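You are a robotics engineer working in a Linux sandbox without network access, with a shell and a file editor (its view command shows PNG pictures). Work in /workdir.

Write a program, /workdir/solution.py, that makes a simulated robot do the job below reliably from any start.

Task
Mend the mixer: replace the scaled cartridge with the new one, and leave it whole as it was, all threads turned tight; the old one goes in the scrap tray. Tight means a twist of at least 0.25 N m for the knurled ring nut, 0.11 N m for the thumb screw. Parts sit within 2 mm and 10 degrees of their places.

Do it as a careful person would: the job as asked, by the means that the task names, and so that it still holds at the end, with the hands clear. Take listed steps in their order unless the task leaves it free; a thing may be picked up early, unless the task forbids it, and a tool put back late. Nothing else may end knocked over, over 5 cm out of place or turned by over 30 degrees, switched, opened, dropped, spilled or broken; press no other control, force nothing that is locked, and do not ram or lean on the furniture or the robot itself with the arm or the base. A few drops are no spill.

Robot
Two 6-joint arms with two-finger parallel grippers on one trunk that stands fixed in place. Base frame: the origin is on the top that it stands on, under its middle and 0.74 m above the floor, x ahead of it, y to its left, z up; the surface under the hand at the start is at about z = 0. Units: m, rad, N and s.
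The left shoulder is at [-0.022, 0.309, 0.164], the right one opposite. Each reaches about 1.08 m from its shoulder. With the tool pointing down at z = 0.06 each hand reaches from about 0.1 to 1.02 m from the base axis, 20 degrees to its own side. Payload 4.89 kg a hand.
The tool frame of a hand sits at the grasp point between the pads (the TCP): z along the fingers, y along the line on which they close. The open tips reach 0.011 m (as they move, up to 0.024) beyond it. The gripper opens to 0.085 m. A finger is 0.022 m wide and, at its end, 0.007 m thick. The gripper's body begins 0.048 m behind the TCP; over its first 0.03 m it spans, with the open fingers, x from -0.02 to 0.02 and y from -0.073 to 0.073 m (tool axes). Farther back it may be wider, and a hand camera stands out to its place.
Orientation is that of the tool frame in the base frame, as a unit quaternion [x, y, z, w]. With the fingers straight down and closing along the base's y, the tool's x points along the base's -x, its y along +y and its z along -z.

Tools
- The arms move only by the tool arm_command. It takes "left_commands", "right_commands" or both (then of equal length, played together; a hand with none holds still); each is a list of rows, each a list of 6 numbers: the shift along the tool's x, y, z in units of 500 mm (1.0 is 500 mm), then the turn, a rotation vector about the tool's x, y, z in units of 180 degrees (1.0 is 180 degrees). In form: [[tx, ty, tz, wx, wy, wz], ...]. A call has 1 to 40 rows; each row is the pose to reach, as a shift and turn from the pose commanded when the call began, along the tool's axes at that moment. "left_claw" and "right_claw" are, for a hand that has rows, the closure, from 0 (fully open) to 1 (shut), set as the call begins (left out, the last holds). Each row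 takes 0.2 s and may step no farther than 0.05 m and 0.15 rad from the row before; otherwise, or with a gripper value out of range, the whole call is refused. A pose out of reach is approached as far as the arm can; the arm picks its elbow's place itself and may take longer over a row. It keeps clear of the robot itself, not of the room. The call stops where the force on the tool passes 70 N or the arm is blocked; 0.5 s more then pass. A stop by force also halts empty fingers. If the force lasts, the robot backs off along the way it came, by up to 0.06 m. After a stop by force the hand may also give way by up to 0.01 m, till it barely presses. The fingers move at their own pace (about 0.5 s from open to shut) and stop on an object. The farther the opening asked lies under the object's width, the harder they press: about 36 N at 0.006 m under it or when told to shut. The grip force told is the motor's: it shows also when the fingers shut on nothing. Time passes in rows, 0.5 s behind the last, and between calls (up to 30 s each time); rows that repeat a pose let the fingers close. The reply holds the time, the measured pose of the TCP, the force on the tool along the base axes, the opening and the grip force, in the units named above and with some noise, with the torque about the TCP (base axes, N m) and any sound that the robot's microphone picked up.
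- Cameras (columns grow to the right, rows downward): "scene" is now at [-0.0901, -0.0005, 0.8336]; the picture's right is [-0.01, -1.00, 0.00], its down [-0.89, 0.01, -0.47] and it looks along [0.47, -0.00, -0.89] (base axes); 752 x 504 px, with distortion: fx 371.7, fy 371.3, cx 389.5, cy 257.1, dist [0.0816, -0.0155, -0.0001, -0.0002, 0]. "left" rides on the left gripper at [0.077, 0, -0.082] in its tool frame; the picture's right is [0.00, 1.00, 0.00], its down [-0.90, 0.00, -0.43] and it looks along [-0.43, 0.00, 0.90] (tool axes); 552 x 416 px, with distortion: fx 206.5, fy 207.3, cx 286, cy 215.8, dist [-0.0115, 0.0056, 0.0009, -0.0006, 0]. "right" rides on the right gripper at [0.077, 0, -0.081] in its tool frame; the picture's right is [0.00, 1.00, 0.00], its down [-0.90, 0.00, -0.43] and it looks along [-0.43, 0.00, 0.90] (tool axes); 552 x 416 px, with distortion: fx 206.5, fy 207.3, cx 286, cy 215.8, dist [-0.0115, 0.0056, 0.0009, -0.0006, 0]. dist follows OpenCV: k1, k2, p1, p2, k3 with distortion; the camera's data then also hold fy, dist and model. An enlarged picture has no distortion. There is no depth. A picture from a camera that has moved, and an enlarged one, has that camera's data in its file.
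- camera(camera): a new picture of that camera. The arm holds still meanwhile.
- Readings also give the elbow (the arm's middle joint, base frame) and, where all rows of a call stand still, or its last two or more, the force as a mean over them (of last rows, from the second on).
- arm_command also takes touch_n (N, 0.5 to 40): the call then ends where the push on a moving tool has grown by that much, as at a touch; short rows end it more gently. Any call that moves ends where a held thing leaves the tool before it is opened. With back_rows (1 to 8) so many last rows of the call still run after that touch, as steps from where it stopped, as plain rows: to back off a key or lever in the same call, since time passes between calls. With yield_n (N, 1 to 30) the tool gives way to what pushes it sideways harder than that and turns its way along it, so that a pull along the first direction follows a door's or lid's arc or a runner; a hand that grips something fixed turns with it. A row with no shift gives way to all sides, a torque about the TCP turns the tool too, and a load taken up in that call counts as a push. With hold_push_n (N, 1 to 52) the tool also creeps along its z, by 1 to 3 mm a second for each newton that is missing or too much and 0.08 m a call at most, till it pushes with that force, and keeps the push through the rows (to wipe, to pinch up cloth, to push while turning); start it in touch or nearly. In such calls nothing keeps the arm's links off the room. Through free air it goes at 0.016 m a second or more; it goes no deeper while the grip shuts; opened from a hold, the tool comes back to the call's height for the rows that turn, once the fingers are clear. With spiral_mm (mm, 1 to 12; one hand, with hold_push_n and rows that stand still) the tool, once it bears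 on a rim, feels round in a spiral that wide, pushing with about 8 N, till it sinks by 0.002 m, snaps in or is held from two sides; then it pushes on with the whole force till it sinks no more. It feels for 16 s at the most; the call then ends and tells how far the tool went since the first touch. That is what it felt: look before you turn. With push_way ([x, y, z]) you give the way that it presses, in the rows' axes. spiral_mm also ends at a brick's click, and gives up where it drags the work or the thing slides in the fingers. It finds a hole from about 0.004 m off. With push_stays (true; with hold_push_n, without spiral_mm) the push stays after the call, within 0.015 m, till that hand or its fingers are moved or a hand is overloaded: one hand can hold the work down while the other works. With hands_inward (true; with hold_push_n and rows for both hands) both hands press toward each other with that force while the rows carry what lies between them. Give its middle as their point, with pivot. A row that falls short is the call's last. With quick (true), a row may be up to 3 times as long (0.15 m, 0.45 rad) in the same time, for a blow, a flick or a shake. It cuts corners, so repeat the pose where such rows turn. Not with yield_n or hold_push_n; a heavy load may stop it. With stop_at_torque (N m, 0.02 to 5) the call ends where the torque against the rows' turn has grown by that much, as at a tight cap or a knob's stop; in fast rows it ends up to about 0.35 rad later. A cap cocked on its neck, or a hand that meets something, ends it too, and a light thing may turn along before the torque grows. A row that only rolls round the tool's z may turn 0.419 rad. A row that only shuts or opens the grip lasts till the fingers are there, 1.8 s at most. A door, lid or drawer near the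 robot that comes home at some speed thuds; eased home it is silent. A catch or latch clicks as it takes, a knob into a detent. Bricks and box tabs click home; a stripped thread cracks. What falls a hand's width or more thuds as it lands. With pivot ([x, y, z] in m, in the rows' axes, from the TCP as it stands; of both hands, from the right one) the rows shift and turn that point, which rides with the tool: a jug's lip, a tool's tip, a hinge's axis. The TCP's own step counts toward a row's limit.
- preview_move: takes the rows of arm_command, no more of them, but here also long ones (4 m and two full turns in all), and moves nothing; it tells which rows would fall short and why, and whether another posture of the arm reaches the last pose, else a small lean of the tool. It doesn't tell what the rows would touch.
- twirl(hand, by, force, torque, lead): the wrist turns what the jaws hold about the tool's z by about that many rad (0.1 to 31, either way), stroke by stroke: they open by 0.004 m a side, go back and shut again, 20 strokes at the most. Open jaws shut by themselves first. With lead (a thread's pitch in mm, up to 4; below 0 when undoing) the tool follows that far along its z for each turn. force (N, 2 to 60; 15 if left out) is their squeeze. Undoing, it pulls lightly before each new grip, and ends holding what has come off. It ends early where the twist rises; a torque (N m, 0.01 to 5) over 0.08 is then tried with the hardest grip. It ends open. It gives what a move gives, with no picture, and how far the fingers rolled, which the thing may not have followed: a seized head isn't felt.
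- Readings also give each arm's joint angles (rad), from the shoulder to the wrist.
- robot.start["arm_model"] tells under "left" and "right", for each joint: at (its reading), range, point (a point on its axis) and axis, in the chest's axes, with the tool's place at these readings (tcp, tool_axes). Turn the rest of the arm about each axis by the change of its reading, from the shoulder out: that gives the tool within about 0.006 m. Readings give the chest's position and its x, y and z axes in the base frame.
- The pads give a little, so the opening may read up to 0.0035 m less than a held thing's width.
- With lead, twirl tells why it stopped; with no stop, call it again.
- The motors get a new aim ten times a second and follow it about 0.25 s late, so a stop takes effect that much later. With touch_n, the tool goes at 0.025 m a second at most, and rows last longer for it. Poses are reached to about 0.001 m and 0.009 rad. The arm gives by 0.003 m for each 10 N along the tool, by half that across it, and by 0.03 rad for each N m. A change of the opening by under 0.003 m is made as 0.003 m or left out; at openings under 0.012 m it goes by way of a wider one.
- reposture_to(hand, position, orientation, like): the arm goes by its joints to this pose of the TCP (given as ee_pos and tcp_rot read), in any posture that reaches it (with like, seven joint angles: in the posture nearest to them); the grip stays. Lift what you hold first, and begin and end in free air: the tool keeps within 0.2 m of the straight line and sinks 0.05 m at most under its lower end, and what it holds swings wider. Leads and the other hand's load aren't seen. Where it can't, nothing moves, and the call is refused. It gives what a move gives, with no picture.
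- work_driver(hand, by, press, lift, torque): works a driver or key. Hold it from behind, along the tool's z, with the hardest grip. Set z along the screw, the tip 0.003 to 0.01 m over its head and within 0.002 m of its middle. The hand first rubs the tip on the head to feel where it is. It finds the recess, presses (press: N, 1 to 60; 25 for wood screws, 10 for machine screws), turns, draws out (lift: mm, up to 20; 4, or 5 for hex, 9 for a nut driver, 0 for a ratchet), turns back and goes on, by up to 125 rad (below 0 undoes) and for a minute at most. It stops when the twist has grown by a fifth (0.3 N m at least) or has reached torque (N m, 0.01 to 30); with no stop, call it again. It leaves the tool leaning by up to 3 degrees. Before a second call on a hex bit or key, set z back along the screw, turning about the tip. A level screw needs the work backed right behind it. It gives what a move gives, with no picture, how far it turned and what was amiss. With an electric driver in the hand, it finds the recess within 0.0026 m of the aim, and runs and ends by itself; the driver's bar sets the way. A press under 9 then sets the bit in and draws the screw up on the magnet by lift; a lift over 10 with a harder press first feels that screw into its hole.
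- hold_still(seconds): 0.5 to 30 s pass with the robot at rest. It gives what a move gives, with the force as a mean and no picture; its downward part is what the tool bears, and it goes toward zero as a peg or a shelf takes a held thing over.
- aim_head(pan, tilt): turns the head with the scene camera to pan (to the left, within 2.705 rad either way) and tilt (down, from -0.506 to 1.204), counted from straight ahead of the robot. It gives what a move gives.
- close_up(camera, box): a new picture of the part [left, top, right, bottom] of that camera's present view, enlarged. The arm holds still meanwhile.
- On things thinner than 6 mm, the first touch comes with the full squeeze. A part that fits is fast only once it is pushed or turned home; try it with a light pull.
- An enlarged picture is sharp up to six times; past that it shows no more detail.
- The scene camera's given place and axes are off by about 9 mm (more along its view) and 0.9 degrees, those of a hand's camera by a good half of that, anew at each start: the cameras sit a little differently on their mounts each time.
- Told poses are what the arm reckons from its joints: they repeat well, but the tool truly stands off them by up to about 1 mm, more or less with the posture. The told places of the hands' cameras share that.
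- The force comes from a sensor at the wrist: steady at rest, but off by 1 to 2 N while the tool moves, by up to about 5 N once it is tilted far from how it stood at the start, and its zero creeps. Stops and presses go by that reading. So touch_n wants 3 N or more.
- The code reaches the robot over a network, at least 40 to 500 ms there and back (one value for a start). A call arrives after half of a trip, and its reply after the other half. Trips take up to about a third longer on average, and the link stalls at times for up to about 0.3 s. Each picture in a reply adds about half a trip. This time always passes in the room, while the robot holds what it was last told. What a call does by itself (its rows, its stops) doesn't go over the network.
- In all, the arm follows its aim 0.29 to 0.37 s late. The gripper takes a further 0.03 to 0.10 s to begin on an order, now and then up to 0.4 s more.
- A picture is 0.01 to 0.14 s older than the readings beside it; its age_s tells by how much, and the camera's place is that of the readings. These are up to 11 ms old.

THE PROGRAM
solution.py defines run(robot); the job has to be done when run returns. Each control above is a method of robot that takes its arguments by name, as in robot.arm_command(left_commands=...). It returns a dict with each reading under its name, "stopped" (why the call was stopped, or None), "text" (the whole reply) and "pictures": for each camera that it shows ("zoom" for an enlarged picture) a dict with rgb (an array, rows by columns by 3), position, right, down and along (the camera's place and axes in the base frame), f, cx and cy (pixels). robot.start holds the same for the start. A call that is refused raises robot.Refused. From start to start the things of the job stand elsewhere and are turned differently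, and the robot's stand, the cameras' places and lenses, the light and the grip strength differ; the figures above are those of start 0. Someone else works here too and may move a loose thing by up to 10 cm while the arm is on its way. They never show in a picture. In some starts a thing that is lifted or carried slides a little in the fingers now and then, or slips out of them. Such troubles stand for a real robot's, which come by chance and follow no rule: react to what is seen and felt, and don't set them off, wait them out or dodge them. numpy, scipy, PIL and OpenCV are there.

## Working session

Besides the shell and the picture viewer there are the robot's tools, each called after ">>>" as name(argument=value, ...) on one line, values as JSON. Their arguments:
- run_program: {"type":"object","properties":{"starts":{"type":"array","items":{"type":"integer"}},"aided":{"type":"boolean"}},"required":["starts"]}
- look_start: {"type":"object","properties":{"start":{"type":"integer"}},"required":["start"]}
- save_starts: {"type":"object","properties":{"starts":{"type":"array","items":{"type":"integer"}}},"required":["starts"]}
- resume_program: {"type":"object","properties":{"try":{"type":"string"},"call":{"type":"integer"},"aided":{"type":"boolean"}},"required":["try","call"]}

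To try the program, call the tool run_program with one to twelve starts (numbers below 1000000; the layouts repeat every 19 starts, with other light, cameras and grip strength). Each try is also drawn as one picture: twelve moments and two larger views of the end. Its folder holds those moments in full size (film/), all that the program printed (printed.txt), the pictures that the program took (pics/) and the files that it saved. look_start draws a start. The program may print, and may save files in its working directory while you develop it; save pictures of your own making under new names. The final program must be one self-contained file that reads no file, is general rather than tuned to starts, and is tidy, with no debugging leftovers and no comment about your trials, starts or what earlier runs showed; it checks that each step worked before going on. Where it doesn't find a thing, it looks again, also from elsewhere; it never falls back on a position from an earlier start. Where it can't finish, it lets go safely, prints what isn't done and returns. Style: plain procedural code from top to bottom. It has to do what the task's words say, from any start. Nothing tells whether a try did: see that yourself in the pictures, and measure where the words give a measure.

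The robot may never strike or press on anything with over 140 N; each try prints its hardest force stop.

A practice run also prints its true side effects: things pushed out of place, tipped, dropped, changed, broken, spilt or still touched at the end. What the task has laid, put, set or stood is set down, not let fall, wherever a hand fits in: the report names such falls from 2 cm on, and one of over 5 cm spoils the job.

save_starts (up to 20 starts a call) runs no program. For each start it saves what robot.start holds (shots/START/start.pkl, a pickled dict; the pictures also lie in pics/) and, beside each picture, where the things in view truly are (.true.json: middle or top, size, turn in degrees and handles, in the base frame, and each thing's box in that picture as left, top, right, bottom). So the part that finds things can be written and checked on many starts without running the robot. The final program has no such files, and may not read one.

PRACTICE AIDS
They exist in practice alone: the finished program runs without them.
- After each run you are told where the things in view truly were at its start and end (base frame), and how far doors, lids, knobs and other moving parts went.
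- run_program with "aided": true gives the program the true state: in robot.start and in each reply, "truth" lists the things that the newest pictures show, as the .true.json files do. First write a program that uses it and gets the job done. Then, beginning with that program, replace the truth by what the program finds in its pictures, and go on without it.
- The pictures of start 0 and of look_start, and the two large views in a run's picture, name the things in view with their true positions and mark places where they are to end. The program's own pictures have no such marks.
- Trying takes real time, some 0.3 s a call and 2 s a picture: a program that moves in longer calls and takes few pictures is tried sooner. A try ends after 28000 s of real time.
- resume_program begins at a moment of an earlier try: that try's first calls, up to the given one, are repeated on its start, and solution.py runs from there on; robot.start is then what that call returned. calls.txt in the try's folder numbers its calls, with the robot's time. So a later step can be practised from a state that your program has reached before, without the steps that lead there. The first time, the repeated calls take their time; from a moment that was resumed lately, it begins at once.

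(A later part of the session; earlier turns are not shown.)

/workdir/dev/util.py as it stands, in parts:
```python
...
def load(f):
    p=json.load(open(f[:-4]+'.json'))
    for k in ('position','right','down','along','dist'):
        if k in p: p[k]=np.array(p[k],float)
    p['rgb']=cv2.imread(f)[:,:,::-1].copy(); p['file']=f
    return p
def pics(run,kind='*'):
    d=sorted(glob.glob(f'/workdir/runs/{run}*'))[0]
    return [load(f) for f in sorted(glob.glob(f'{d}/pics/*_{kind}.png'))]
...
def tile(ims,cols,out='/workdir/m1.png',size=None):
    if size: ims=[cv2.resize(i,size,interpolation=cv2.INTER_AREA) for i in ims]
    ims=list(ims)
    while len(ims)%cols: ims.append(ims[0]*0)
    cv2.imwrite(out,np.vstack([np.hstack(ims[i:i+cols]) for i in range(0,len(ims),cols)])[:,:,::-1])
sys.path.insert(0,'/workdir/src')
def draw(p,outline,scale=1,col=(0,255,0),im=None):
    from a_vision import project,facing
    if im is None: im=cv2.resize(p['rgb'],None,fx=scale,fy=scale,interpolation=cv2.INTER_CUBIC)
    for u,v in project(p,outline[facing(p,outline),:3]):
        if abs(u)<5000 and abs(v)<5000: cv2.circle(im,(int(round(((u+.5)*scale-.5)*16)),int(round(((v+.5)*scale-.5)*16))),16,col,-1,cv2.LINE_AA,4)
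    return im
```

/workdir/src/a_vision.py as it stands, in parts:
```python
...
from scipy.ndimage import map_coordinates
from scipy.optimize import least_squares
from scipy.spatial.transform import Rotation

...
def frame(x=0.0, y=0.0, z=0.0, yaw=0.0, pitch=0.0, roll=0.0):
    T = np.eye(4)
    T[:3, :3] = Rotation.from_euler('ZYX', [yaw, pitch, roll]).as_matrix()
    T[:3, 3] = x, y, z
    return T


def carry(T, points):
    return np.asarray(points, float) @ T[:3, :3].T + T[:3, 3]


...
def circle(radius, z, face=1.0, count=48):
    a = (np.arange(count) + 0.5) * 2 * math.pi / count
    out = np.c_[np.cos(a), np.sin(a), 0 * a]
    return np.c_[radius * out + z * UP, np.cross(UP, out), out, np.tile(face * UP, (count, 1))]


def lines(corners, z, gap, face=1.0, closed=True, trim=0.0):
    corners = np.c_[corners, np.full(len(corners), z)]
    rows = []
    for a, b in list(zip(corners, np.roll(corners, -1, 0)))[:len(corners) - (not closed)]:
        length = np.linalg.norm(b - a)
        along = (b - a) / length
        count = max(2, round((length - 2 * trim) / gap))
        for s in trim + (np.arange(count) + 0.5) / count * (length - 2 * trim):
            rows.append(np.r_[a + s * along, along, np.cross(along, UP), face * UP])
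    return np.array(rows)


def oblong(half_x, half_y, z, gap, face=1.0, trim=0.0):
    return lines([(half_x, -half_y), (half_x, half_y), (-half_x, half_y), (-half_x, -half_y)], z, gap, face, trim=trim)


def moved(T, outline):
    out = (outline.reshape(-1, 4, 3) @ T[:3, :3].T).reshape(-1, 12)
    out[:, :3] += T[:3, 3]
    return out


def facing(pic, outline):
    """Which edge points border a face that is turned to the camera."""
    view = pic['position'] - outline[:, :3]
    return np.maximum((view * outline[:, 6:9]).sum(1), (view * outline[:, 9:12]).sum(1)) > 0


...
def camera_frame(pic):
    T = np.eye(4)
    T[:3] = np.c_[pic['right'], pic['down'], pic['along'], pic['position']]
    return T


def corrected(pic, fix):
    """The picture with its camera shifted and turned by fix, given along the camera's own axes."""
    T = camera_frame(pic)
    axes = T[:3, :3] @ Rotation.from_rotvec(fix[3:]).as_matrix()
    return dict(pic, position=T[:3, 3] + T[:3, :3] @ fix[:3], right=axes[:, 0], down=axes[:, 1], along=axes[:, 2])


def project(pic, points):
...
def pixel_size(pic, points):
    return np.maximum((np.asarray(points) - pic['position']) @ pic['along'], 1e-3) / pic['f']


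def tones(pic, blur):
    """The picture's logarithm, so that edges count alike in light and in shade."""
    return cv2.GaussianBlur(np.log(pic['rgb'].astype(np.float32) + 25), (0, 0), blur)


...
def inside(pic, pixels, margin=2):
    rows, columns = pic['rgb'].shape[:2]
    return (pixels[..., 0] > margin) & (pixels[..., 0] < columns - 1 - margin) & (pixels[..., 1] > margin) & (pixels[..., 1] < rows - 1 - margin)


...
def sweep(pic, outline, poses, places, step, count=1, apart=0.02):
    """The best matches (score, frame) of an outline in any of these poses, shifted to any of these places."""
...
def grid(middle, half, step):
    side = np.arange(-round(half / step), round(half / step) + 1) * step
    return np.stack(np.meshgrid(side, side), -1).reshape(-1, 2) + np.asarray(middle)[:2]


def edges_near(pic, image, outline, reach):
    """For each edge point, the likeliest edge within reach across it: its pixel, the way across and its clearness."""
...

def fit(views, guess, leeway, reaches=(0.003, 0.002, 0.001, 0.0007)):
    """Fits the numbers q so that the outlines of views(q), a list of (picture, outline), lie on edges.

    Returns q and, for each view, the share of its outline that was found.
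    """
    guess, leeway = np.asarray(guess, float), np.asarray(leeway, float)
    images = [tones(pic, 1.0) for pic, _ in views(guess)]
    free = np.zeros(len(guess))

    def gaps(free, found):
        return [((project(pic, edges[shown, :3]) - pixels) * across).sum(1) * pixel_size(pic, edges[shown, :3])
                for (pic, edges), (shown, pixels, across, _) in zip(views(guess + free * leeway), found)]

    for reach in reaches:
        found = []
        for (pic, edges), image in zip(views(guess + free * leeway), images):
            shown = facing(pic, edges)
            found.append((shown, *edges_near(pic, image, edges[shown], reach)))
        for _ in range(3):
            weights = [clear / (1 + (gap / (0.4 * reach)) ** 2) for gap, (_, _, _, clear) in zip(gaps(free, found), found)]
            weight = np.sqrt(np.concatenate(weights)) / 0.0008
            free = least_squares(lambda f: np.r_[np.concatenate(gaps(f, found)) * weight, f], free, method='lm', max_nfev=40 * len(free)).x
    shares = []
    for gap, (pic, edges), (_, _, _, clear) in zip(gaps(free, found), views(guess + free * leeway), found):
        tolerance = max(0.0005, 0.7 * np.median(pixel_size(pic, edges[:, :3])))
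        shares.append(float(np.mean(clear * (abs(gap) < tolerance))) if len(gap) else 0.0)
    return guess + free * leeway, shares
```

```bash
cd /workdir && python3 -c "
import pickle,json,glob,numpy as np
for s in range(19):
    st=pickle.load(open(f'shots/{s}/start.pkl','rb'))
    T={}
    for f in glob.glob(f'shots/{s}/pics/*.true.json'):
        for t in json.load(open(f))['things']: T[t['name']]=t
    if s==0: print(list(st)); print(st['arm_model']['left'] if not isinstance(st['arm_model']['left'],dict) else {k:(v[0] if isinstance(v,list) and isinstance(v[0],dict) else v) for k,v in st['arm_model']['left'].items()})
    g=lambda n:(T[n].get('centre') or T[n].get('top'),T[n]['yaw']) if n in T else None
    print(s,st['chest position'],st['left_ee_pos'],st['right_ee_pos'],g('thumb screw'),g('new cartridge'),g('leaflet'))
"
```

```text
['stopped', 'text', 'time', 'left_ee_pos', 'left_tcp_rot', 'left_force', 'left_wrist_torque', 'left_width', 'left_grip_force', 'left_joint angles', 'left_elbow', 'right_ee_pos', 'right_tcp_rot', 'right_force', 'right_wrist_torque', 'right_width', 'right_grip_force', 'right_joint angles', 'right_elbow', 'chest position', 'chest axes', 'head pan, tilt', 'pictures', 'arm_model']
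{'at': [0.63321, 0.29409, 0.0, 1.10619, 1.4001, 1.56957, 0.63495], 'range': [[-2.96706, 2.96706], [-1.65806, 1.95477], [0.0, 0.0], [0.03491, 2.86234], [-1.15192, 4.76475], [-2.96706, 2.96706], [-3.05433, 3.05433]], 'point': [[0.06, 0.42, 0.0], [-0.0217, 0.3087, 0.0], [-0.0217, 0.3087, 0.0], [0.1552, 0.3415, 0.4068], [0.4666, 0.1129, 0.4733], [0.3915, 0.0105, 0.4733], [0.472, -0.0487, 0.3733]], 'axis': [[0.0, 0.0, -1.0], [0.5917, 0.8062, 0.0], [0.0, 0.0, 0.0], [0.5917, 0.8062, 0.0], [-0.5917, -0.8062, 0.0], [0.8062, -0.5917, -0.0001], [0.0008, 0.0009, 1.0]], 'slides': [False, False, False, False, False, False, False], 'tcp': [0.4719, -0.0489, 0.2313], 'tool_axes': [[-1.0, -0.0018, 0.0008], [-0.0018, 1.0, -0.0009], [-0.0008, -0.0009, -1.0]]}
0 [0.0001, 0.0001, 0.1638] [0.4719, -0.0483, 0.3953] [0.4946, -0.5871, 0.3853] ([0.245, -0.13, 0.199], -90.0) ([0.233, -0.302, 0.042], -6.0) ([0.519, -0.174, 0.133], -98.0)
1 [-0.0, 0.0001, 0.164] [0.4702, -0.0637, 0.4321] [0.3861, -0.4727, 0.4188] ([0.295, -0.18, 0.199], -90.0) ([0.336, -0.361, 0.042], -16.0) ([0.544, -0.214, 0.133], -106.0)
2 [0.0001, 0.0002, 0.1639] [0.4253, 0.211, 0.4533] [0.513, -0.2821, 0.4342] ([0.145, -0.03, 0.199], -90.0) ([0.042, -0.172, 0.042], -144.0) ([0.476, -0.072, 0.133], -79.0)
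3 [-0.0, -0.0001, 0.1641] [0.4799, 0.2908, 0.4646] [0.3794, -0.083, 0.4229] ([0.245, 0.02, 0.199], -90.0) ([0.243, -0.1, 0.042], 142.0) ([0.6, 0.078, 0.133], -77.0)
4 [-0.0, 0.0001, 0.1641] [0.3766, 0.0954, 0.4725] [0.4853, -0.282, 0.4556] ([0.195, -0.03, 0.199], -90.0) ([0.177, -0.255, 0.042], -88.0) ([0.405, -0.105, 0.133], -90.0)
5 [0.0003, 0.0001, 0.1639] [0.4736, -0.0327, 0.4079] [0.3705, -0.5644, 0.3802] ([0.195, -0.18, 0.199], -90.0) ([0.221, -0.317, 0.042], -36.0) ([0.498, -0.033, 0.133], -83.0)
6 [-0.0, -0.0001, 0.1641] [0.4583, 0.1239, 0.4351] [0.4163, -0.2276, 0.4667] ([0.295, -0.08, 0.199], -90.0) ([0.408, -0.014, 0.042], -66.0) ([0.585, -0.054, 0.133], -87.0)
7 [-0.0001, 0.0, 0.164] [0.4646, 0.3146, 0.4567] [0.5551, -0.0838, 0.3781] ([0.295, 0.02, 0.199], -90.0) ([0.4, 0.042, 0.042], 3.0) ([0.585, -0.082, 0.133], -74.0)
8 [-0.0, -0.0, 0.164] [0.4696, 0.0686, 0.4686] [0.518, -0.3727, 0.432] ([0.295, -0.08, 0.199], -90.0) ([0.201, -0.241, 0.042], 89.0) ([0.523, -0.153, 0.133], -89.0)
9 [0.0001, 0.0001, 0.1639] [0.4739, -0.0279, 0.3923] [0.4536, -0.4146, 0.4679] ([0.295, -0.18, 0.199], -90.0) ([0.436, -0.289, 0.042], -174.0) ([0.552, -0.025, 0.133], -106.0)
10 [0.0001, 0.0001, 0.164] [0.4751, -0.0081, 0.4306] [0.4223, -0.523, 0.4102] ([0.195, -0.13, 0.199], -90.0) ([0.213, -0.364, 0.042], 124.0) ([0.483, -0.192, 0.133], -78.0)
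11 [-0.0001, -0.0, 0.164] [0.5822, 0.3192, 0.3819] [0.469, -0.0727, 0.4432] ([0.245, 0.02, 0.199], -90.0) ([0.15, -0.153, 0.042], -18.0) ([0.493, 0.012, 0.133], -83.0)
12 [0.0, -0.0, 0.1639] [0.3857, 0.0403, 0.4748] [0.4939, -0.5352, 0.3925] ([0.245, -0.13, 0.199], -90.0) ([0.214, -0.257, 0.042], -167.0) ([0.471, -0.015, 0.133], -91.0)
13 [0.0001, -0.0002, 0.164] [0.379, 0.0823, 0.4247] [0.3819, -0.2823, 0.4251] ([0.245, -0.08, 0.199], -90.0) ([0.117, -0.271, 0.042], 18.0) ([0.447, -0.061, 0.133], -89.0)
14 [0.0, 0.0, 0.1639] [0.3814, 0.0738, 0.4782] [0.4582, -0.3238, 0.4441] ([0.245, -0.08, 0.199], -90.0) ([0.253, -0.202, 0.042], 160.0) ([0.502, -0.066, 0.133], -99.0)
15 [0.0002, 0.0001, 0.1641] [0.3866, 0.0392, 0.4679] [0.4735, -0.3808, 0.4731] ([0.295, -0.13, 0.199], -90.0) ([0.359, -0.043, 0.042], -169.0) None
16 [-0.0001, -0.0001, 0.1639] [0.4738, 0.023, 0.4303] [0.3687, -0.4224, 0.4273] ([0.245, -0.13, 0.199], -90.0) ([0.285, -0.379, 0.042], 178.0) ([0.444, -0.179, 0.133], -87.0)
17 [0.0001, -0.0, 0.1639] [0.466, 0.0937, 0.403] [0.4066, -0.2442, 0.4825] ([0.295, -0.08, 0.199], -90.0) ([0.152, -0.219, 0.042], -136.0) ([0.595, -0.052, 0.133], -94.0)
18 [-0.0, 0.0, 0.164] [0.406, 0.2461, 0.4725] [0.3803, -0.0793, 0.48] ([0.245, 0.02, 0.199], -90.0) ([0.258, -0.094, 0.042], 93.0) ([0.584, 0.166, 0.133], -80.0)
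```

```bash
cd /workdir && python3 - <<'EOF'
s=open('src/a_vision.py').read()
s=s.replace("from scipy.optimize import least_squares\n","")
i=s.index("def fit(")
s=s[:i]+'''def fit(views, guess, leeway, reaches=(0.003, 0.002, 0.001, 0.0007)):
    """Fits the numbers q so that the outlines of views(q), a list of (picture, outline), lie on edges.

    Returns q and the share of the outlines that was found.
    """
    guess, leeway = np.asarray(guess, float), np.asarray(leeway, float)
    images = [tones(pic, 1.0) for pic, _ in views(guess)]
    free, unit = np.zeros(len(guess)), np.eye(len(guess))

    def gaps(free):
        return np.concatenate([((project(pic, edges[shown, :3]) - pixels) * across).sum(1) * pixel_size(pic, edges[shown, :3])
                               for (pic, edges), (shown, pixels, across, _) in zip(views(guess + free * leeway), found)])

    for reach in reaches:
        found = []
        for (pic, edges), image in zip(views(guess + free * leeway), images):
            shown = facing(pic, edges) & inside(pic, project(pic, edges[:, :3]))
            found.append((shown, *edges_near(pic, image, edges[shown], reach)))
        clear, gap, step = np.concatenate([entry[3] for entry in found]), gaps(free), 0 * free
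        slopes = np.stack([(gaps(free + 0.01 * way) - gap) / 0.01 for way in unit], 1)
        for _ in range(8):
            weighted = slopes.T * clear / (1 + ((gap + slopes @ step) / (0.4 * reach)) ** 2) / 0.0008 ** 2
            step = np.linalg.solve(weighted @ slopes + unit, -weighted @ gap - free)
        free = free + step
    last = views(guess + free * leeway)
    tolerance = max(0.0005, 0.7 * np.median(pixel_size(last[0][0], last[0][1][:, :3])))
    return guess + free * leeway, (clear * (abs(gaps(free)) < tolerance)).sum() / sum(facing(*view).sum() for view in last)
'''
s=s.replace("count = max(2, round((length - 2 * trim) / gap))","count = max(2, int((length - 2 * trim) / gap + 0.37))")
open('src/a_vision.py','w').write(s)
EOF
cat > t2.py <<'EOF'
import sys,time; sys.path.insert(0,'dev')
from util import *; from a_vision import *
np.set_printoptions(precision=4,suppress=True,linewidth=160)
def model(g):
    return np.vstack([circle(g[0],0.211,count=32),oblong(g[1],g[2],0.2,0.004,trim=0.006)[:], oblong(g[3],g[4],g[5],0.008,trim=0.004),
       lines([(0.028,-g[6]),(g[7],-g[6]),(g[7],g[6]),(0.028,g[6])],g[8],0.006,closed=False,trim=0.002),
       oblong(g[12],g[13],0.15,0.004,trim=0.007), lines([(0.034,-g[14]),(g[15],-g[14]),(g[15],g[14]),(0.034,g[14])],g[16],0.006,closed=False,trim=0.003)]+[moved(frame(a*g[9],b*g[10]),circle(0.0035,g[11],count=8)) for a in (-1,1) for b in (-1,1)])
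g0=np.array([0.0104,0.0256,0.0211,0.0701,0.0601,0.01,0.0169,0.1056,0.197,0.056,0.046,0.0125,0.031,0.031,0.02,0.16,0.13])
N=len(g0)
J=np.array([(model(g0+1e-7*np.eye(N)[i])-model(g0))/1e-7 for i in range(N)]); m0=model(g0)
mf=lambda g:m0+np.tensordot(g-g0,J,1)
ims=[]
for s,M in ((0,(0.2447,-0.1302)),(2,(0.1451,-0.03)),(7,(0.2951,0.02))):
    z=pics(f'023_start{s}','zoom')[1:]; w=pics(f'023_start{s}','left')[-4:]
    t=time.time()
    q,sh=fit(lambda q:[(corrected(p,q[:6]),moved(frame(q[6],q[7],0,q[8]),m0)) for p in z],[0]*6+[*M,math.pi/2],[0.005]*3+[0.01]*3+[0.01,0.01,0.05],(0.008,0.005,0.003,0.002,0.001))
    print(q,np.array(sh),time.time()-t)
    q,sh=fit(lambda q:[(corrected(p,q[:6]),moved(frame(q[6],q[7],0,q[8]),mf(q[9:]))) for p in z+w],np.r_[q,g0],[0.005]*3+[0.01]*3+[0.01,0.01,0.05]+[0.003]*(N-3)+[0.01]*3,(0.003,0.003,0.002,0.002,0.001,0.0007))
    print(q[:9],q[9:],np.array(sh))
    if s==7: ims+=[cv2.resize(draw(corrected(p,q[:6]),moved(frame(q[6],q[7],0,q[8]),mf(q[9:])),3),None,fx=1,fy=1)[300:1000,400:1300] for p in w]
tile(ims,2)
EOF
time python3 t2.py
```

```text
[ 0.0001  0.0012  0.0113 -0.0099  0.0018  0.001   0.2435 -0.1293  1.5635] 0.3904799735328237 0.4718022346496582
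[ 0.0001  0.0014  0.0124 -0.0089  0.0015  0.0023  0.2435 -0.1293  1.5621] [0.0103 0.025  0.0209 0.0701 0.0602 0.0098 0.0157 0.1045 0.1987 0.0561 0.0462 0.0125 0.029  0.0292 0.0218 0.1634 0.1233] 0.40664825523658676
[ 0.0009 -0.0008  0.0129 -0.0026 -0.0042 -0.0024  0.1444 -0.0304  1.5792] 0.4147491907546173 0.22252869606018066
[ 0.001  -0.0005  0.014  -0.0013 -0.0045 -0.0029  0.1444 -0.0304  1.5797] [0.0102 0.025  0.0208 0.0702 0.0601 0.0095 0.017  0.1061 0.1951 0.0561 0.046  0.0124 0.0286 0.0292 0.0217 0.1648 0.1205] 0.42254149671209806
[-0.0012 -0.0004 -0.0041  0.0036  0.0066  0.0038  0.2939  0.0195  1.5745] 0.3828496256470791 0.23252630233764648
[-0.0012  0.0001 -0.002   0.0065  0.0064  0.0046  0.2942  0.0195  1.5719] [0.01   0.0248 0.0206 0.0703 0.0604 0.008  0.0168 0.1056 0.1943 0.0561 0.0461 0.0117 0.0287 0.0292 0.0221 0.16   0.1264] 0.40255354919465686
real	0m4.605s
user	0m6.119s
sys	0m0.235s
```

View /workdir/m1.png

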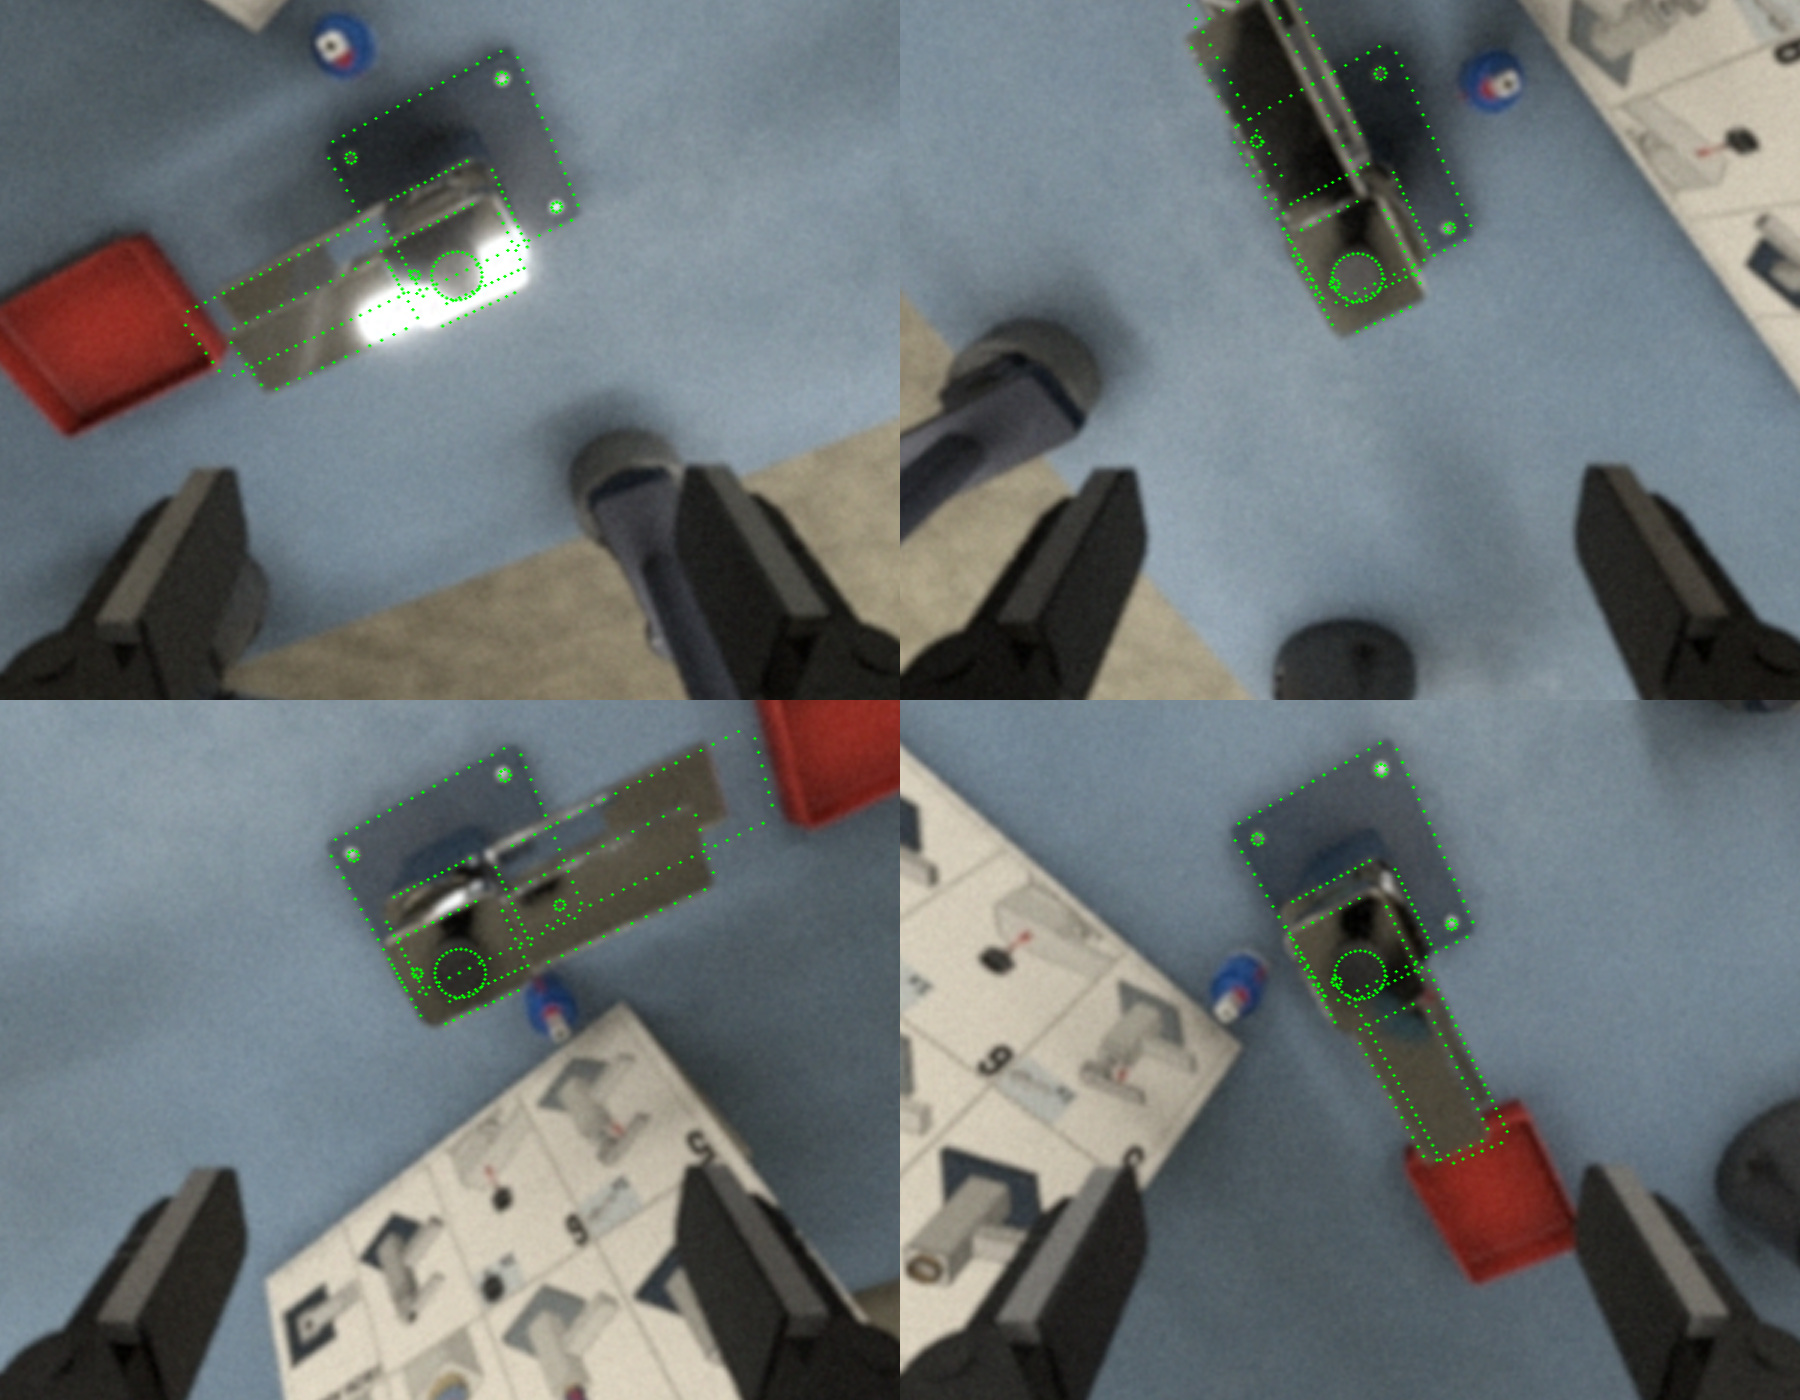

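```bash
cd /workdir && cat > src/b_things.py <<'EOF'


# ---------------------------------------------------------------- the things of the job
# A thing's frame lies at its foot, on its axis, with x along the spout, the blade or the arrow.
# edges: its outline; blocks: boxes that hold it; seat: the height of its foot on the mixer;
# grasp: the height of the TCP over its foot; width and opening: the jaws on it and round it.

def block(x, y, z):
    return np.array([x, y, z], float).T


def column(half, low, high):
    return block((-half, half), (-half, half), (low, high))


def tongue(start, end, half, z, gap):
    return lines([(start, -half), (end, -half), (end, half), (start, half)], z, gap, closed=False, trim=0.003)


RIVETS = [moved(frame(x, y), circle(0.0035, 0.0125, count=8)) for x in (-0.056, 0.056) for y in (-0.046, 0.046)]
CARD = np.vstack([moved(frame(-0.0965, pitch=-1.2215), moved(frame(0.141), oblong(0.141, 0.21, 0, 0.02)))])
CARTRIDGE = {
    'edges': np.vstack([oblong(0.0049, 0.0049, 0.084, 0.0015, trim=0.001), circle(0.0025, 0.084, count=8), circle(0.013, 0.062, count=32),
                        circle(0.0175, 0.05, count=32), circle(0.0175, 0.005, -1, 32), circle(0.0175, 0, -1, 32)]),
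    'blocks': [column(0.0175, 0, 0.084)], 'turns': 1, 'seat': 0.111, 'grasp': 0.0775, 'width': 0.026, 'opening': 0.05}
THINGS = {
    'mixer': {
        'edges': np.vstack([oblong(0.07, 0.06, 0.01, 0.008, trim=0.004), *RIVETS, oblong(0.029, 0.029, 0.15, 0.008, trim=0.007),
                            tongue(0.034, 0.14, 0.022, 0.125, 0.01)]),
        'blocks': [block((-0.07, 0.07), (-0.06, 0.06), (0, 0.01)), column(0.03, 0, 0.15), column(0.021, 0.15, 0.16),
                   block((0, 0.142), (-0.023, 0.023), (0.085, 0.13))]},
    'leaflet': {
        'edges': CARD,
        'blocks': [block((-0.0965 * (1 - k / 12), 0.0965 * (1 - k / 12)), (-0.21, 0.21), (0, 0.265 * (k + 1) / 12)) for k in range(12)]},
    'scrap tray': {
        'edges': oblong(0.075, 0.055, 0.032, 0.008, trim=0.006),
        'blocks': [block((-0.075, 0.075), (-0.055, 0.055), (0, 0.032))], 'turns': 18},
    'thumb screw': {
        'edges': circle(0.0103, 0.024, count=32),
        'blocks': [column(0.0105, 0.013, 0.024)], 'turns': 1, 'seat': 0.187, 'grasp': 0.0395, 'width': 0.0208, 'opening': 0.034},
    'lever': {
        'edges': np.vstack([oblong(0.0252, 0.021, 0.025, 0.004, trim=0.006), tongue(0.026, 0.1055, 0.017, 0.0205, 0.005)]),
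        'blocks': [block((-0.026, 0.026), (-0.022, 0.022), (0, 0.025)), column(0.0105, 0.025, 0.04), block((0, 0.106), (-0.017, 0.017), (0.01, 0.023))],
        'turns': 36, 'seat': 0.175, 'grasp': 0.026, 'width': 0.044, 'opening': 0.064},
    'shroud': {
        'edges': np.vstack([circle(0.0285, 0.021), circle(0.0138, 0.021, count=32), circle(0.029, 0, -1)]),
        'blocks': [column(0.029, 0, 0.021)], 'turns': 1, 'seat': 0.15, 'grasp': 0.0245, 'width': 0.058, 'opening': 0.076},
    'ring nut': {
        'edges': np.vstack([circle(0.0248, 0.013), circle(0.0135, 0.013, count=32), circle(0.0252, 0, -1)]),
        'blocks': [column(0.0255, 0, 0.013)], 'turns': 1, 'seat': 0.152, 'grasp': 0.0235, 'width': 0.0505, 'opening': 0.068},
    'old cartridge': CARTRIDGE,
    'new cartridge': CARTRIDGE}


def unhidden(pic, outline, T, blocks):
    """The edge points that none of these blocks, given in the frame T, hides from the camera."""
    points, eye = carry(np.linalg.inv(T), outline[:, :3]), carry(np.linalg.inv(T), pic['position'])
    free = np.ones(len(points), bool)
    for low, high in blocks:
        a, b = (low + 0.0015 - points) / (eye - points + 1e-9), (high - 0.0015 - points) / (eye - points + 1e-9)
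        enter, leave = np.minimum(a, b).max(1), np.maximum(a, b).min(1)
        free &= (enter > leave) | (enter < 0)
    return free
EOF
cat > dev/lib.sh <<'EOF'
#!/bin/bash
cd /workdir; cat src/[a-e]_*.py > lib.py; python3 -m py_compile lib.py
EOF
chmod +x dev/lib.sh; dev/lib.sh; sed -i 's/from a_vision import project,facing/from lib import project,facing/; s#/workdir/src#/workdir#' dev/util.py
cat > t2.py <<'EOF'
import sys,time; sys.path.insert(0,'dev')
from util import *; from lib import *
np.set_printoptions(precision=4,suppress=True,linewidth=160)
E=np.vstack([THINGS['mixer']['edges']]+[moved(frame(z=THINGS[n]['seat']),THINGS[n]['edges']) for n in ('lever','thumb screw')])
B=THINGS['mixer']['blocks']+[b+[0,0,THINGS['lever']['seat']] for b in THINGS['lever']['blocks'][::2]]
for s,M in ((0,(0.2447,-0.1302)),(2,(0.1451,-0.03)),(7,(0.2951,0.02))):
    z=pics(f'023_start{s}','zoom')[1:]; w=pics(f'023_start{s}','left')[-4:]
    T=frame(*M,0,math.pi/2)
    for tag,ps in (('all',z+w),('zoom',z),('hi',z[:4]),('lo',z[4:]),('wide',w),('lo2',z[4::2]),('lo2b',z[5::2]),('hi2+lo2',z[0:4:2]+z[4::2]),('hi2+lo2b',z[1:4:2]+z[5::2])):
        Es=[E[unhidden(p,moved(T,E),T,B)] for p in ps]
        q,sh=fit(lambda q:[(corrected(p,q[:6]),moved(frame(q[6],q[7],0,q[8]),e)) for p,e in zip(ps,Es)],[0]*6+[M[0]+0.003,M[1]-0.003,math.pi/2+0.02],[0.004,0.004,0.01]+[0.01]*3+[0.01,0.01,0.05],(0.008,0.005,0.003,0.002,0.001,0.001))
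        # error at working points: camera-frame points
        out=[]
        for P in ([0,0,0.01],[0,0,0.06]):
            ax=np.array([[0,1,0],[-0.9,0,-0.43],[-0.43,0,0.9]]).T
            raw=dict(position=np.array([0.077,0,-0.082]),right=ax[:,0],down=ax[:,1],along=ax[:,2])
            c=corrected(raw,q[:6]); out.append(carry(camera_frame(c)@np.linalg.inv(camera_frame(raw)),P)-P)
        print(s,f'{tag:9}',np.round(q[:6]*1000,1),np.round((q[6:8]-M)*1000,1),round(math.degrees(q[8]),2),round(sh,2),np.round(np.array(out).ravel()*1000,1))
EOF
time python3 t2.py
```

```text
0 all       [-0.   1.3 12.5 -9.3  1.9  1.8] [-1.2  0.9] 89.44 0.5 [-7.4  0.2 10.  -7.9  0.3 10. ]
0 zoom      [ 0.1  1.4 12.4 -8.7  1.6  1.4] [-1.2  0.9] 89.43 0.59 [-7.4  0.2  9.8 -7.9  0.3  9.8]
0 hi        [ 0.   1.3 12.5 -9.1  2.   0.2] [-1.3  1. ] 89.53 0.65 [-7.4  0.2 10.  -7.8  0.3 10. ]
0 lo        [-0.   1.5 12.6 -8.9  2.1  0.1] [-1.   0.9] 89.48 0.57 [-7.6  0.2 10.  -8.   0.3 10. ]
0 wide      [-0.2  1.7 13.5 -8.8  3.9  1. ] [-1.6  0.8] 89.48 0.64 [-8.2  0.2 10.7 -8.6  0.4 10.7]
0 lo2       [ 0.1  1.2 11.8 -9.6  1.8 -0.6] [-1.   0.8] 89.64 0.61 [-7.   0.3  9.3 -7.5  0.4  9.3]
0 lo2b      [-0.3  1.9 13.1 -7.1  2.6  0.1] [-0.9  1. ] 89.43 0.55 [-8.   0.  10.5 -8.4  0.1 10.5]
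0 hi2+lo2   [ 0.   1.3 12.2 -9.1  2.4  0.1] [-1.2  0.8] 89.54 0.63 [-7.2  0.3  9.7 -7.7  0.4  9.7]
0 hi2+lo2b  [-0.1  1.7 12.8 -8.1  2.1  0.3] [-1.1  1. ] 89.52 0.58 [-7.8  0.1 10.1 -8.2  0.2 10.1]
2 all       [ 0.9 -0.7 13.9 -2.  -3.8 -3.8] [-0.7 -0.4] 90.59 0.53 [-5.6  0.5 12.6 -5.7  0.3 12.6]
2 zoom      [ 1.  -0.6 13.8 -1.6 -4.3 -3.5] [-0.7 -0.4] 90.54 0.62 [-5.5  0.6 12.5 -5.6  0.3 12.5]
2 hi        [ 0.9 -0.7 14.2 -1.5 -4.2 -3. ] [-0.8 -0.5] 90.49 0.69 [-5.6  0.5 13.  -5.7  0.2 13. ]
2 lo        [ 1.  -0.6 13.7 -1.7 -4.1 -3.2] [-0.6 -0.2] 90.57 0.58 [-5.5  0.6 12.4 -5.6  0.4 12.4]
2 wide      [ 0.1 -0.2 15.1 -1.2 -1.5 -1.3] [-0.9 -0.6] 90.44 0.66 [-6.4 -0.1 13.5 -6.5 -0.2 13.5]
2 lo2       [ 1.1 -0.8 13.  -2.3 -4.6 -3.3] [-0.6 -0.3] 90.66 0.62 [-5.1  0.6 11.8 -5.2  0.4 11.8]
2 lo2b      [ 0.6 -0.1 14.6  0.2 -3.2 -2.3] [-0.6 -0.2] 90.42 0.53 [-6.2  0.3 13.2 -6.2  0.1 13.2]
2 hi2+lo2   [ 0.9 -0.8 13.6 -2.1 -3.8 -4. ] [-0.7 -0.4] 90.62 0.66 [-5.4  0.6 12.4 -5.5  0.3 12.4]
2 hi2+lo2b  [ 1.  -0.4 14.1 -0.9 -4.7 -2.2] [-0.7 -0.3] 90.42 0.58 [-5.8  0.5 12.8 -5.9  0.2 12.8]
7 all       [-1.2  0.1 -2.8  5.2  6.6  4.3] [-1.1 -0.6] 90.06 0.48 [ 1.6 -0.6 -2.2  1.9 -0.2 -2.2]
7 zoom      [-1.2  0.1 -3.   5.3  6.7  3.2] [-1.1 -0.6] 90.13 0.57 [ 1.7 -0.5 -2.3  2.  -0.2 -2.3]
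7 hi        [-1.1 -0.3 -3.2  4.4  6.8  1.4] [-1.2 -0.6] 90.19 0.64 [ 2.1 -0.3 -2.4  2.3  0.  -2.4]
7 lo        [-1.2  0.1 -2.9  5.7  6.5  3.6] [-0.9 -0.5] 90.21 0.52 [ 1.7 -0.6 -2.3  2.  -0.2 -2.3]
7 wide      [-2.2  1.8 -1.4  8.2  9.7  4.9] [-1.2 -0.6] 90.04 0.6 [-0.2 -1.2 -1.4  0.2 -0.7 -1.4]
7 lo2       [-1.2 -0.8 -4.3  2.6  5.4  2.5] [-0.7 -0.5] 90.41 0.59 [ 2.8 -0.6 -3.3  2.9 -0.3 -3.3]
7 lo2b      [-1.3  0.7 -2.   7.8  6.8  3.3] [-1.  -0.5] 90.25 0.5 [ 1.  -0.6 -1.5  1.4 -0.2 -1.5]
7 hi2+lo2   [-1.2 -0.4 -3.3  4.   6.3  4.5] [-1.1 -0.6] 90.04 0.64 [ 2.1 -0.6 -2.5  2.3 -0.2 -2.5]
7 hi2+lo2b  [-1.2  0.4 -2.4  6.4  6.7  3. ] [-1.  -0.5] 90.21 0.54 [ 1.3 -0.5 -1.9  1.6 -0.1 -1.9]
real	0m6.327s
user	0m6.270s
sys	0m0.236s
```

```bash
cd /workdir && for s in 2 7; do tail -13 runs/023_start$s/printed.txt | cut -c1-120; done; cat > t3.py <<'EOF'
import sys,time; sys.path.insert(0,'dev')
from util import *; from lib import *
np.set_printoptions(precision=4,suppress=True,linewidth=160)
E=np.vstack([THINGS['mixer']['edges']]+[moved(frame(z=THINGS[n]['seat']),THINGS[n]['edges']) for n in ('lever','thumb screw')])
B=THINGS['mixer']['blocks']+[b+[0,0,THINGS['lever']['seat']] for b in THINGS['lever']['blocks'][::2]]
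for s,M in ((0,(0.2447,-0.1302)),(2,(0.1451,-0.03)),(7,(0.2951,0.02))):
    z=pics(f'023_start{s}','zoom')[1:]; w=pics(f'023_start{s}','left')[-4:]
    T=frame(*M,0,math.pi/2)
    for tag,ps in (('hi',z[:4]),('lo',z[4:])):
        Es=[E[unhidden(p,moved(T,E),T,B)] for p in ps]
        F=lambda q:frame(q[6],q[7],0.205,0,q[9],q[10])@frame(z=-0.205,yaw=q[8])
        q,sh=fit(lambda q:[(corrected(p,q[:6]),moved(F(q),e)) for p,e in zip(ps,Es)],[0]*6+[M[0]+0.003,M[1]-0.003,math.pi/2+0.02,0,0],[0.004,0.004,0.01]+[0.01]*3+[0.01,0.01,0.05,0.01,0.01],(0.008,0.005,0.003,0.002,0.001,0.001))
        print(s,f'{tag:9}',np.round(q[:6]*1000,1),np.round((q[6:8]-M)*1000,1),round(math.degrees(q[8]),2),np.round(q[9:]*1000,1),round(sh,2))
        for p in ps:
            c=corrected(p,q[:6]); r,sh=fit(lambda r:[(c,moved(frame(*r,0.187),THINGS['thumb screw']['edges']))],q[6:8],[0.003]*2,(0.002,0.001,0.0007)); print('    screw',np.round((r-M)*1000,2),round(sh,2))
EOF
python3 t3.py
```

```text
off t=54.2 p=[0.147, -0.0319, 0.2273] yaw=-0.3 F=[0.6, 0.0, 0.6] T=[0.0, 0.07, 0.01] w=0.036 g=0.1 stop= 
pre t=55.3 p=[0.1471, -0.0321, 0.2274] yaw=0.1 F=[0.7, 0.1, 0.3] T=[0.0, 0.08, 0.01] w=0.036 g=0.0 stop= 
grip t=57.0 p=[0.1471, -0.0299, 0.2275] yaw=0.1 F=[0.8, 7.5, 1.7] T=[0.12, 0.04, 0.0] w=0.0207 g=36.0 stop= 
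pre t=62.7 p=[0.1468, -0.0322, 0.226] yaw=-90.1 F=[0.3, 0.0, -0.1] T=[0.02, 0.05, 0.0] w=0.0343 g=0.1 stop= 
grip t=64.3 p=[0.1452, -0.0318, 0.2261] yaw=-90.1 F=[-5.9, 0.2, 1.0] T=[-0.04, 0.18, -0.01] w=0.0207 g=35.7 stop= 
pre t=70.0 p=[0.147, -0.0321, 0.226] yaw=179.8 F=[0.5, -0.1, 0.0] T=[0.01, 0.08, 0.0] w=0.0343 g=0.1 stop= 
grip t=71.7 p=[0.1468, -0.03, 0.2261] yaw=179.8 F=[0.4, 8.9, 2.2] T=[0.14, 0.12, 0.03] w=0.0207 g=36.4 stop= 
pre t=77.3 p=[0.147, -0.0323, 0.227] yaw=-90.3 F=[1.2, 0.0, 0.2] T=[-0.01, 0.19, 0.0] w=0.0343 g=0.1 stop= 
grip t=79.0 p=[0.1451, -0.0323, 0.2274] yaw=-90.3 F=[-5.9, -0.1, 0.5] T=[0.07, 0.22, 0.0] w=0.0207 g=35.6 stop= 
pre t=84.6 p=[0.147, -0.0318, 0.226] yaw=-0.0 F=[0.4, 0.2, 0.5] T=[-0.04, 0.07, -0.01] w=0.0343 g=0.1 stop= 
grip t=86.3 p=[0.147, -0.03, 0.2262] yaw=-0.0 F=[0.6, 7.2, 1.4] T=[0.13, 0.09, -0.01] w=0.0207 g=35.8 stop= 
pre t=91.9 p=[0.1469, -0.032, 0.2259] yaw=89.8 F=[0.1, 0.0, 0.0] T=[-0.01, 0.0, 0.0] w=0.0343 g=0.1 stop= 
grip t=93.6 p=[0.1451, -0.0318, 0.2262] yaw=89.8 F=[-5.7, 0.1, 0.9] T=[0.02, 0.26, 0.01] w=0.0207 g=35.3 stop= 
off t=61.5 p=[0.2973, 0.0176, 0.2261] yaw=-0.0 F=[0.2, 0.3, 1.0] T=[-0.03, 0.01, 0.0] w=0.0364 g=0.1 stop= 
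pre t=62.8 p=[0.2973, 0.0177, 0.2262] yaw=-0.0 F=[0.0, 0.0, 0.9] T=[0.01, 0.0, 0.01] w=0.0364 g=0.0 stop= 
grip t=64.6 p=[0.2974, 0.0201, 0.2264] yaw=-0.0 F=[-0.2, 9.5, 1.2] T=[0.11, 0.0, 0.0] w=0.0208 g=44.5 stop= 
pre t=70.7 p=[0.2975, 0.0178, 0.2267] yaw=-90.1 F=[0.3, 0.8, 0.0] T=[-0.11, 0.04, 0.0] w=0.0343 g=0.1 stop= 
grip t=72.8 p=[0.2951, 0.0177, 0.227] yaw=-90.2 F=[-7.8, 0.3, 2.0] T=[0.01, 0.19, 0.0] w=0.0208 g=44.6 stop= 
pre t=78.9 p=[0.2975, 0.0178, 0.2262] yaw=-179.7 F=[-0.1, 0.6, 0.5] T=[-0.09, 0.0, 0.0] w=0.0343 g=0.0 stop= 
grip t=80.7 p=[0.2977, 0.02, 0.226] yaw=-179.5 F=[-1.0, 8.6, 1.3] T=[0.12, -0.04, -0.01] w=0.0208 g=44.6 stop= 
pre t=86.8 p=[0.2973, 0.0172, 0.227] yaw=-89.8 F=[0.2, 0.3, 0.3] T=[-0.04, 0.01, 0.01] w=0.0343 g=0.1 stop= 
grip t=88.7 p=[0.2951, 0.0174, 0.227] yaw=-90.0 F=[-8.1, 0.6, 1.9] T=[0.03, 0.21, 0.0] w=0.0208 g=44.7 stop= 
pre t=94.8 p=[0.2981, 0.0174, 0.2262] yaw=0.2 F=[-0.3, 0.4, 0.6] T=[-0.05, -0.05, 0.0] w=0.0343 g=0.1 stop= 
grip t=96.7 p=[0.2981, 0.0199, 0.2265] yaw=0.2 F=[-0.8, 9.9, 2.2] T=[0.08, 0.03, 0.0] w=0.0208 g=44.8 stop= 
pre t=102.8 p=[0.2976, 0.018, 0.2268] yaw=90.2 F=[0.1, 0.1, 0.3] T=[-0.01, 0.0, 0.0] w=0.0343 g=0.1 stop= 
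grip t=104.6 p=[0.2951, 0.0179, 0.2269] yaw=90.2 F=[-8.7, 0.6, 1.3] T=[-0.04, 0.19, 0.0] w=0.0208 g=44.3 stop= 
0 hi        [ 0.   1.2 12.7 -9.1  2.1  0. ] [-1.2  0.8] 89.56 [0.8 0.7] 0.65
    screw [-1.61  0.99] 0.55
    screw [-0.94  0.46] 0.85
    screw [-1.37  0.8 ] 0.93
    screw [-1.28  0.83] 0.78
0 lo        [-0.   1.5 12.5 -8.7  2.2  0.6] [-0.9  0.9] 89.5 [ 1.2 -0.3] 0.58
    screw [-0.5   0.13] 0.76
    screw [-1.23  0.96] 0.8
    screw [-1.07  0.63] 0.96
    screw [-0.77  1.  ] 0.87
2 hi        [ 0.9 -0.7 14.2 -1.5 -4.3 -2.9] [-0.8 -0.4] 90.48 [-0.2 -0.4] 0.69
    screw [-1.   -0.35] 0.82
    screw [-0.86 -0.59] 0.89
    screw [-0.81 -0.38] 0.75
    screw [-0.63 -0.18] 0.73
2 lo        [ 0.9 -0.5 13.7 -1.4 -3.9 -3.2] [-0.6 -0.1] 90.55 [ 0.2 -1.5] 0.58
    screw [-0.48 -0.28] 0.79
    screw [-0.88 -0.05] 0.72
    screw [-0.76 -0.3 ] 0.93
    screw [-0.49 -0.28] 0.77
7 hi        [-1.1 -0.3 -3.4  4.3  6.8  1.3] [-1.1 -0.6] 90.23 [ 1.  -0.6] 0.65
    screw [-1.4 -1.2] 0.57
    screw [-0.98 -1.35] 0.74
    screw [-1.12 -0.27] 0.89
    screw [-0.82 -0.69] 0.75
7 lo        [-1.3 -0.1 -3.2  4.9  7.   4.2] [-0.8 -0.3] 90.2 [ 1.9 -1.3] 0.54
    screw [-0.62 -0.92] 0.85
    screw [-1.28 -0.48] 0.9
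    screw [-1.02 -0.68] 0.79
    screw [-0.5  -0.69] 0.68
```

```bash
cd /workdir && cat > t4.py <<'EOF'
import sys,time,pickle; sys.path.insert(0,'dev')
from util import *; from lib import *
np.set_printoptions(precision=3,suppress=True,linewidth=160)
def search(pic, outline, places, step, yaws):
    rough = sweep(pic, outline[::2], [frame(yaw=a) for a in yaws], places, step, 5, 3 * step)
    spread = (yaws[1] - yaws[0]) * np.linspace(-0.6, 0.6, 5) if len(yaws) > 1 else [0]
    fine = [sweep(pic, outline, [frame(yaw=math.atan2(T[1,0],T[0,0]) + a) for a in spread], grid(T[:2, 3], step, step / 3), step / 3)[0] for _, T in rough]
    return sorted(fine, key=lambda e: -e[0])
area=np.stack(np.meshgrid(np.arange(0.05,0.6,0.012),np.arange(-0.5,0.5,0.012)),-1).reshape(-1,2)
area2=np.stack(np.meshgrid(np.arange(0.25,0.8,0.02),np.arange(-0.6,0.6,0.02)),-1).reshape(-1,2)
E=np.vstack([THINGS['mixer']['edges'],moved(frame(z=0.175),THINGS['lever']['edges'][::2])])
ims=[]
for s in list(range(19))+['0','2','7']:
    T={t['name']:t for t in json.load(open(f'shots/{s}/pics/000_scene.true.json'))['things']}
    p=load(f'shots/{s}/pics/000_scene.png') if isinstance(s,int) else pics(f'023_start{s}','scene')[-1]
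    t=time.time()
    r=search(p,E,area,0.012,np.arange(24)*math.pi/12)
    r2=search(p,THINGS['leaflet']['edges'],area2,0.02,np.radians(np.arange(-40,41,8)))
    g=lambda n:np.array(T[n]['centre'][:2]) if n in T else np.zeros(2)
    yaw=lambda T:round(math.degrees(math.atan2(T[1,0],T[0,0])))
    print(s,np.array([e[0] for e in r]),r[0][1][:2,3]-g('thumb screw'),yaw(r[0][1]),'|',np.array([e[0] for e in r2]),r2[0][1][:2,3]-g('leaflet'),yaw(r2[0][1])-T.get('leaflet',{'yaw':0})['yaw']-90,round(time.time()-t,1))
    im=draw(p,moved(r[0][1],E)); draw(p,moved(r2[0][1],THINGS['leaflet']['edges']),im=im,col=(255,0,255)); ims.append(im[40:400,150:650])
tile(ims[::2]+ims[-1:],4)
EOF
time python3 t4.py
```

```text
0 [0.376 0.277 0.204 0.175 0.174] [0.005 0.002] 90 | [0.502 0.375 0.291 0.255 0.234] [ 0.051 -0.006] 0.0 3.7
1 [0.303 0.282 0.236 0.214 0.209] [ 0.019 -0.004] 90 | [0.523 0.28  0.272 0.271 0.25 ] [ 0.033 -0.006] 0.0 3.5
2 [0.354 0.247 0.213 0.199 0.199] [ 0.013 -0.002] 90 | [0.468 0.304 0.278 0.199 0.186] [ 0.021 -0.001] 2.0 3.3
3 [0.424 0.272 0.221 0.215 0.19 ] [-0.015 -0.008] 90 | [0.561 0.545 0.313 0.251 0.224] [0.03  0.002] 1.0 2.9
4 [0.492 0.307 0.245 0.245 0.174] [-0.005 -0.002] 90 | [0.546 0.404 0.34  0.32  0.197] [ 0.045 -0.002] 0.0 2.9
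5 [0.409 0.311 0.252 0.177 0.162] [-0.013  0.012] 90 | [0.547 0.426 0.299 0.208 0.201] [0.039 0.013] -1.0 2.9
6 [0.36  0.285 0.264 0.248 0.202] [-0.005  0.012] 90 | [0.583 0.261 0.26  0.212 0.211] [0.045 0.014] 0.0 3.0
7 [0.323 0.289 0.199 0.172 0.17 ] [0.011 0.   ] 90 | [0.504 0.491 0.29  0.281 0.266] [0.065 0.015] 0.0 3.0
8 [0.32  0.288 0.237 0.225 0.215] [-0.005  0.008] 90 | [0.536 0.428 0.364 0.295 0.21 ] [0.047 0.013] -1.0 3.0
9 [0.326 0.314 0.225 0.22  0.209] [0.007 0.012] 90 | [0.44  0.248 0.239 0.215 0.212] [0.025 0.005] 0.0 3.0
10 [0.373 0.3   0.224 0.21  0.207] [-0.005  0.002] 90 | [0.524 0.457 0.33  0.271 0.253] [0.047 0.012] 2.0 2.8
11 [0.379 0.232 0.222 0.186 0.178] [ 0.005 -0.012] 90 | [0.446 0.419 0.277 0.263 0.222] [ 0.017 -0.005] 3.0 2.8
12 [0.353 0.288 0.258 0.207 0.199] [-0.007  0.01 ] 90 | [0.53  0.345 0.301 0.272 0.19 ] [0.039 0.008] -1.0 2.6
13 [0.34  0.27  0.221 0.196 0.189] [ 0.017 -0.012] 90 | [0.568 0.308 0.306 0.298 0.221] [ 0.056 -0.012] -1.0 2.7
14 [0.319 0.258 0.249 0.191 0.188] [0.001 0.016] 90 | [0.41  0.278 0.271 0.263 0.186] [0.008 0.013] -1.0 2.8
15 [0.339 0.274 0.238 0.22  0.182] [-0.001  0.018] 90 | [0.492 0.291 0.276 0.252 0.245] [ 0.623 -0.093] -106 2.8
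16 [0.385 0.265 0.249 0.217 0.177] [-0.015  0.002] 90 | [0.535 0.329 0.305 0.271 0.266] [0.033 0.006] -1.0 2.9
17 [0.282 0.27  0.256 0.237 0.222] [-0.001 -0.008] 90 | [0.473 0.363 0.32  0.249 0.239] [ 0.015 -0.008] -2.0 2.9
18 [0.39  0.263 0.246 0.241 0.214] [-0.015 -0.008] 90 | [0.591 0.52  0.311 0.275 0.233] [0.026 0.001] 0.0 2.7
0 [0.405 0.258 0.196 0.189 0.172] [0.005 0.002] 90 | [0.531 0.382 0.292 0.287 0.24 ] [ 0.051 -0.006] 0.0 2.6
2 [0.399 0.258 0.2   0.176 0.169] [ 0.013 -0.002] 90 | [0.464 0.341 0.266 0.258 0.231] [ 0.021 -0.001] 2.0 2.7
7 [0.323 0.247 0.217 0.202 0.193] [ 0.007 -0.004] 90 | [0.535 0.503 0.384 0.231 0.193] [0.018 0.009] 2.0 2.6
real	1m4.982s
user	1m4.442s
sys	0m0.680s
```

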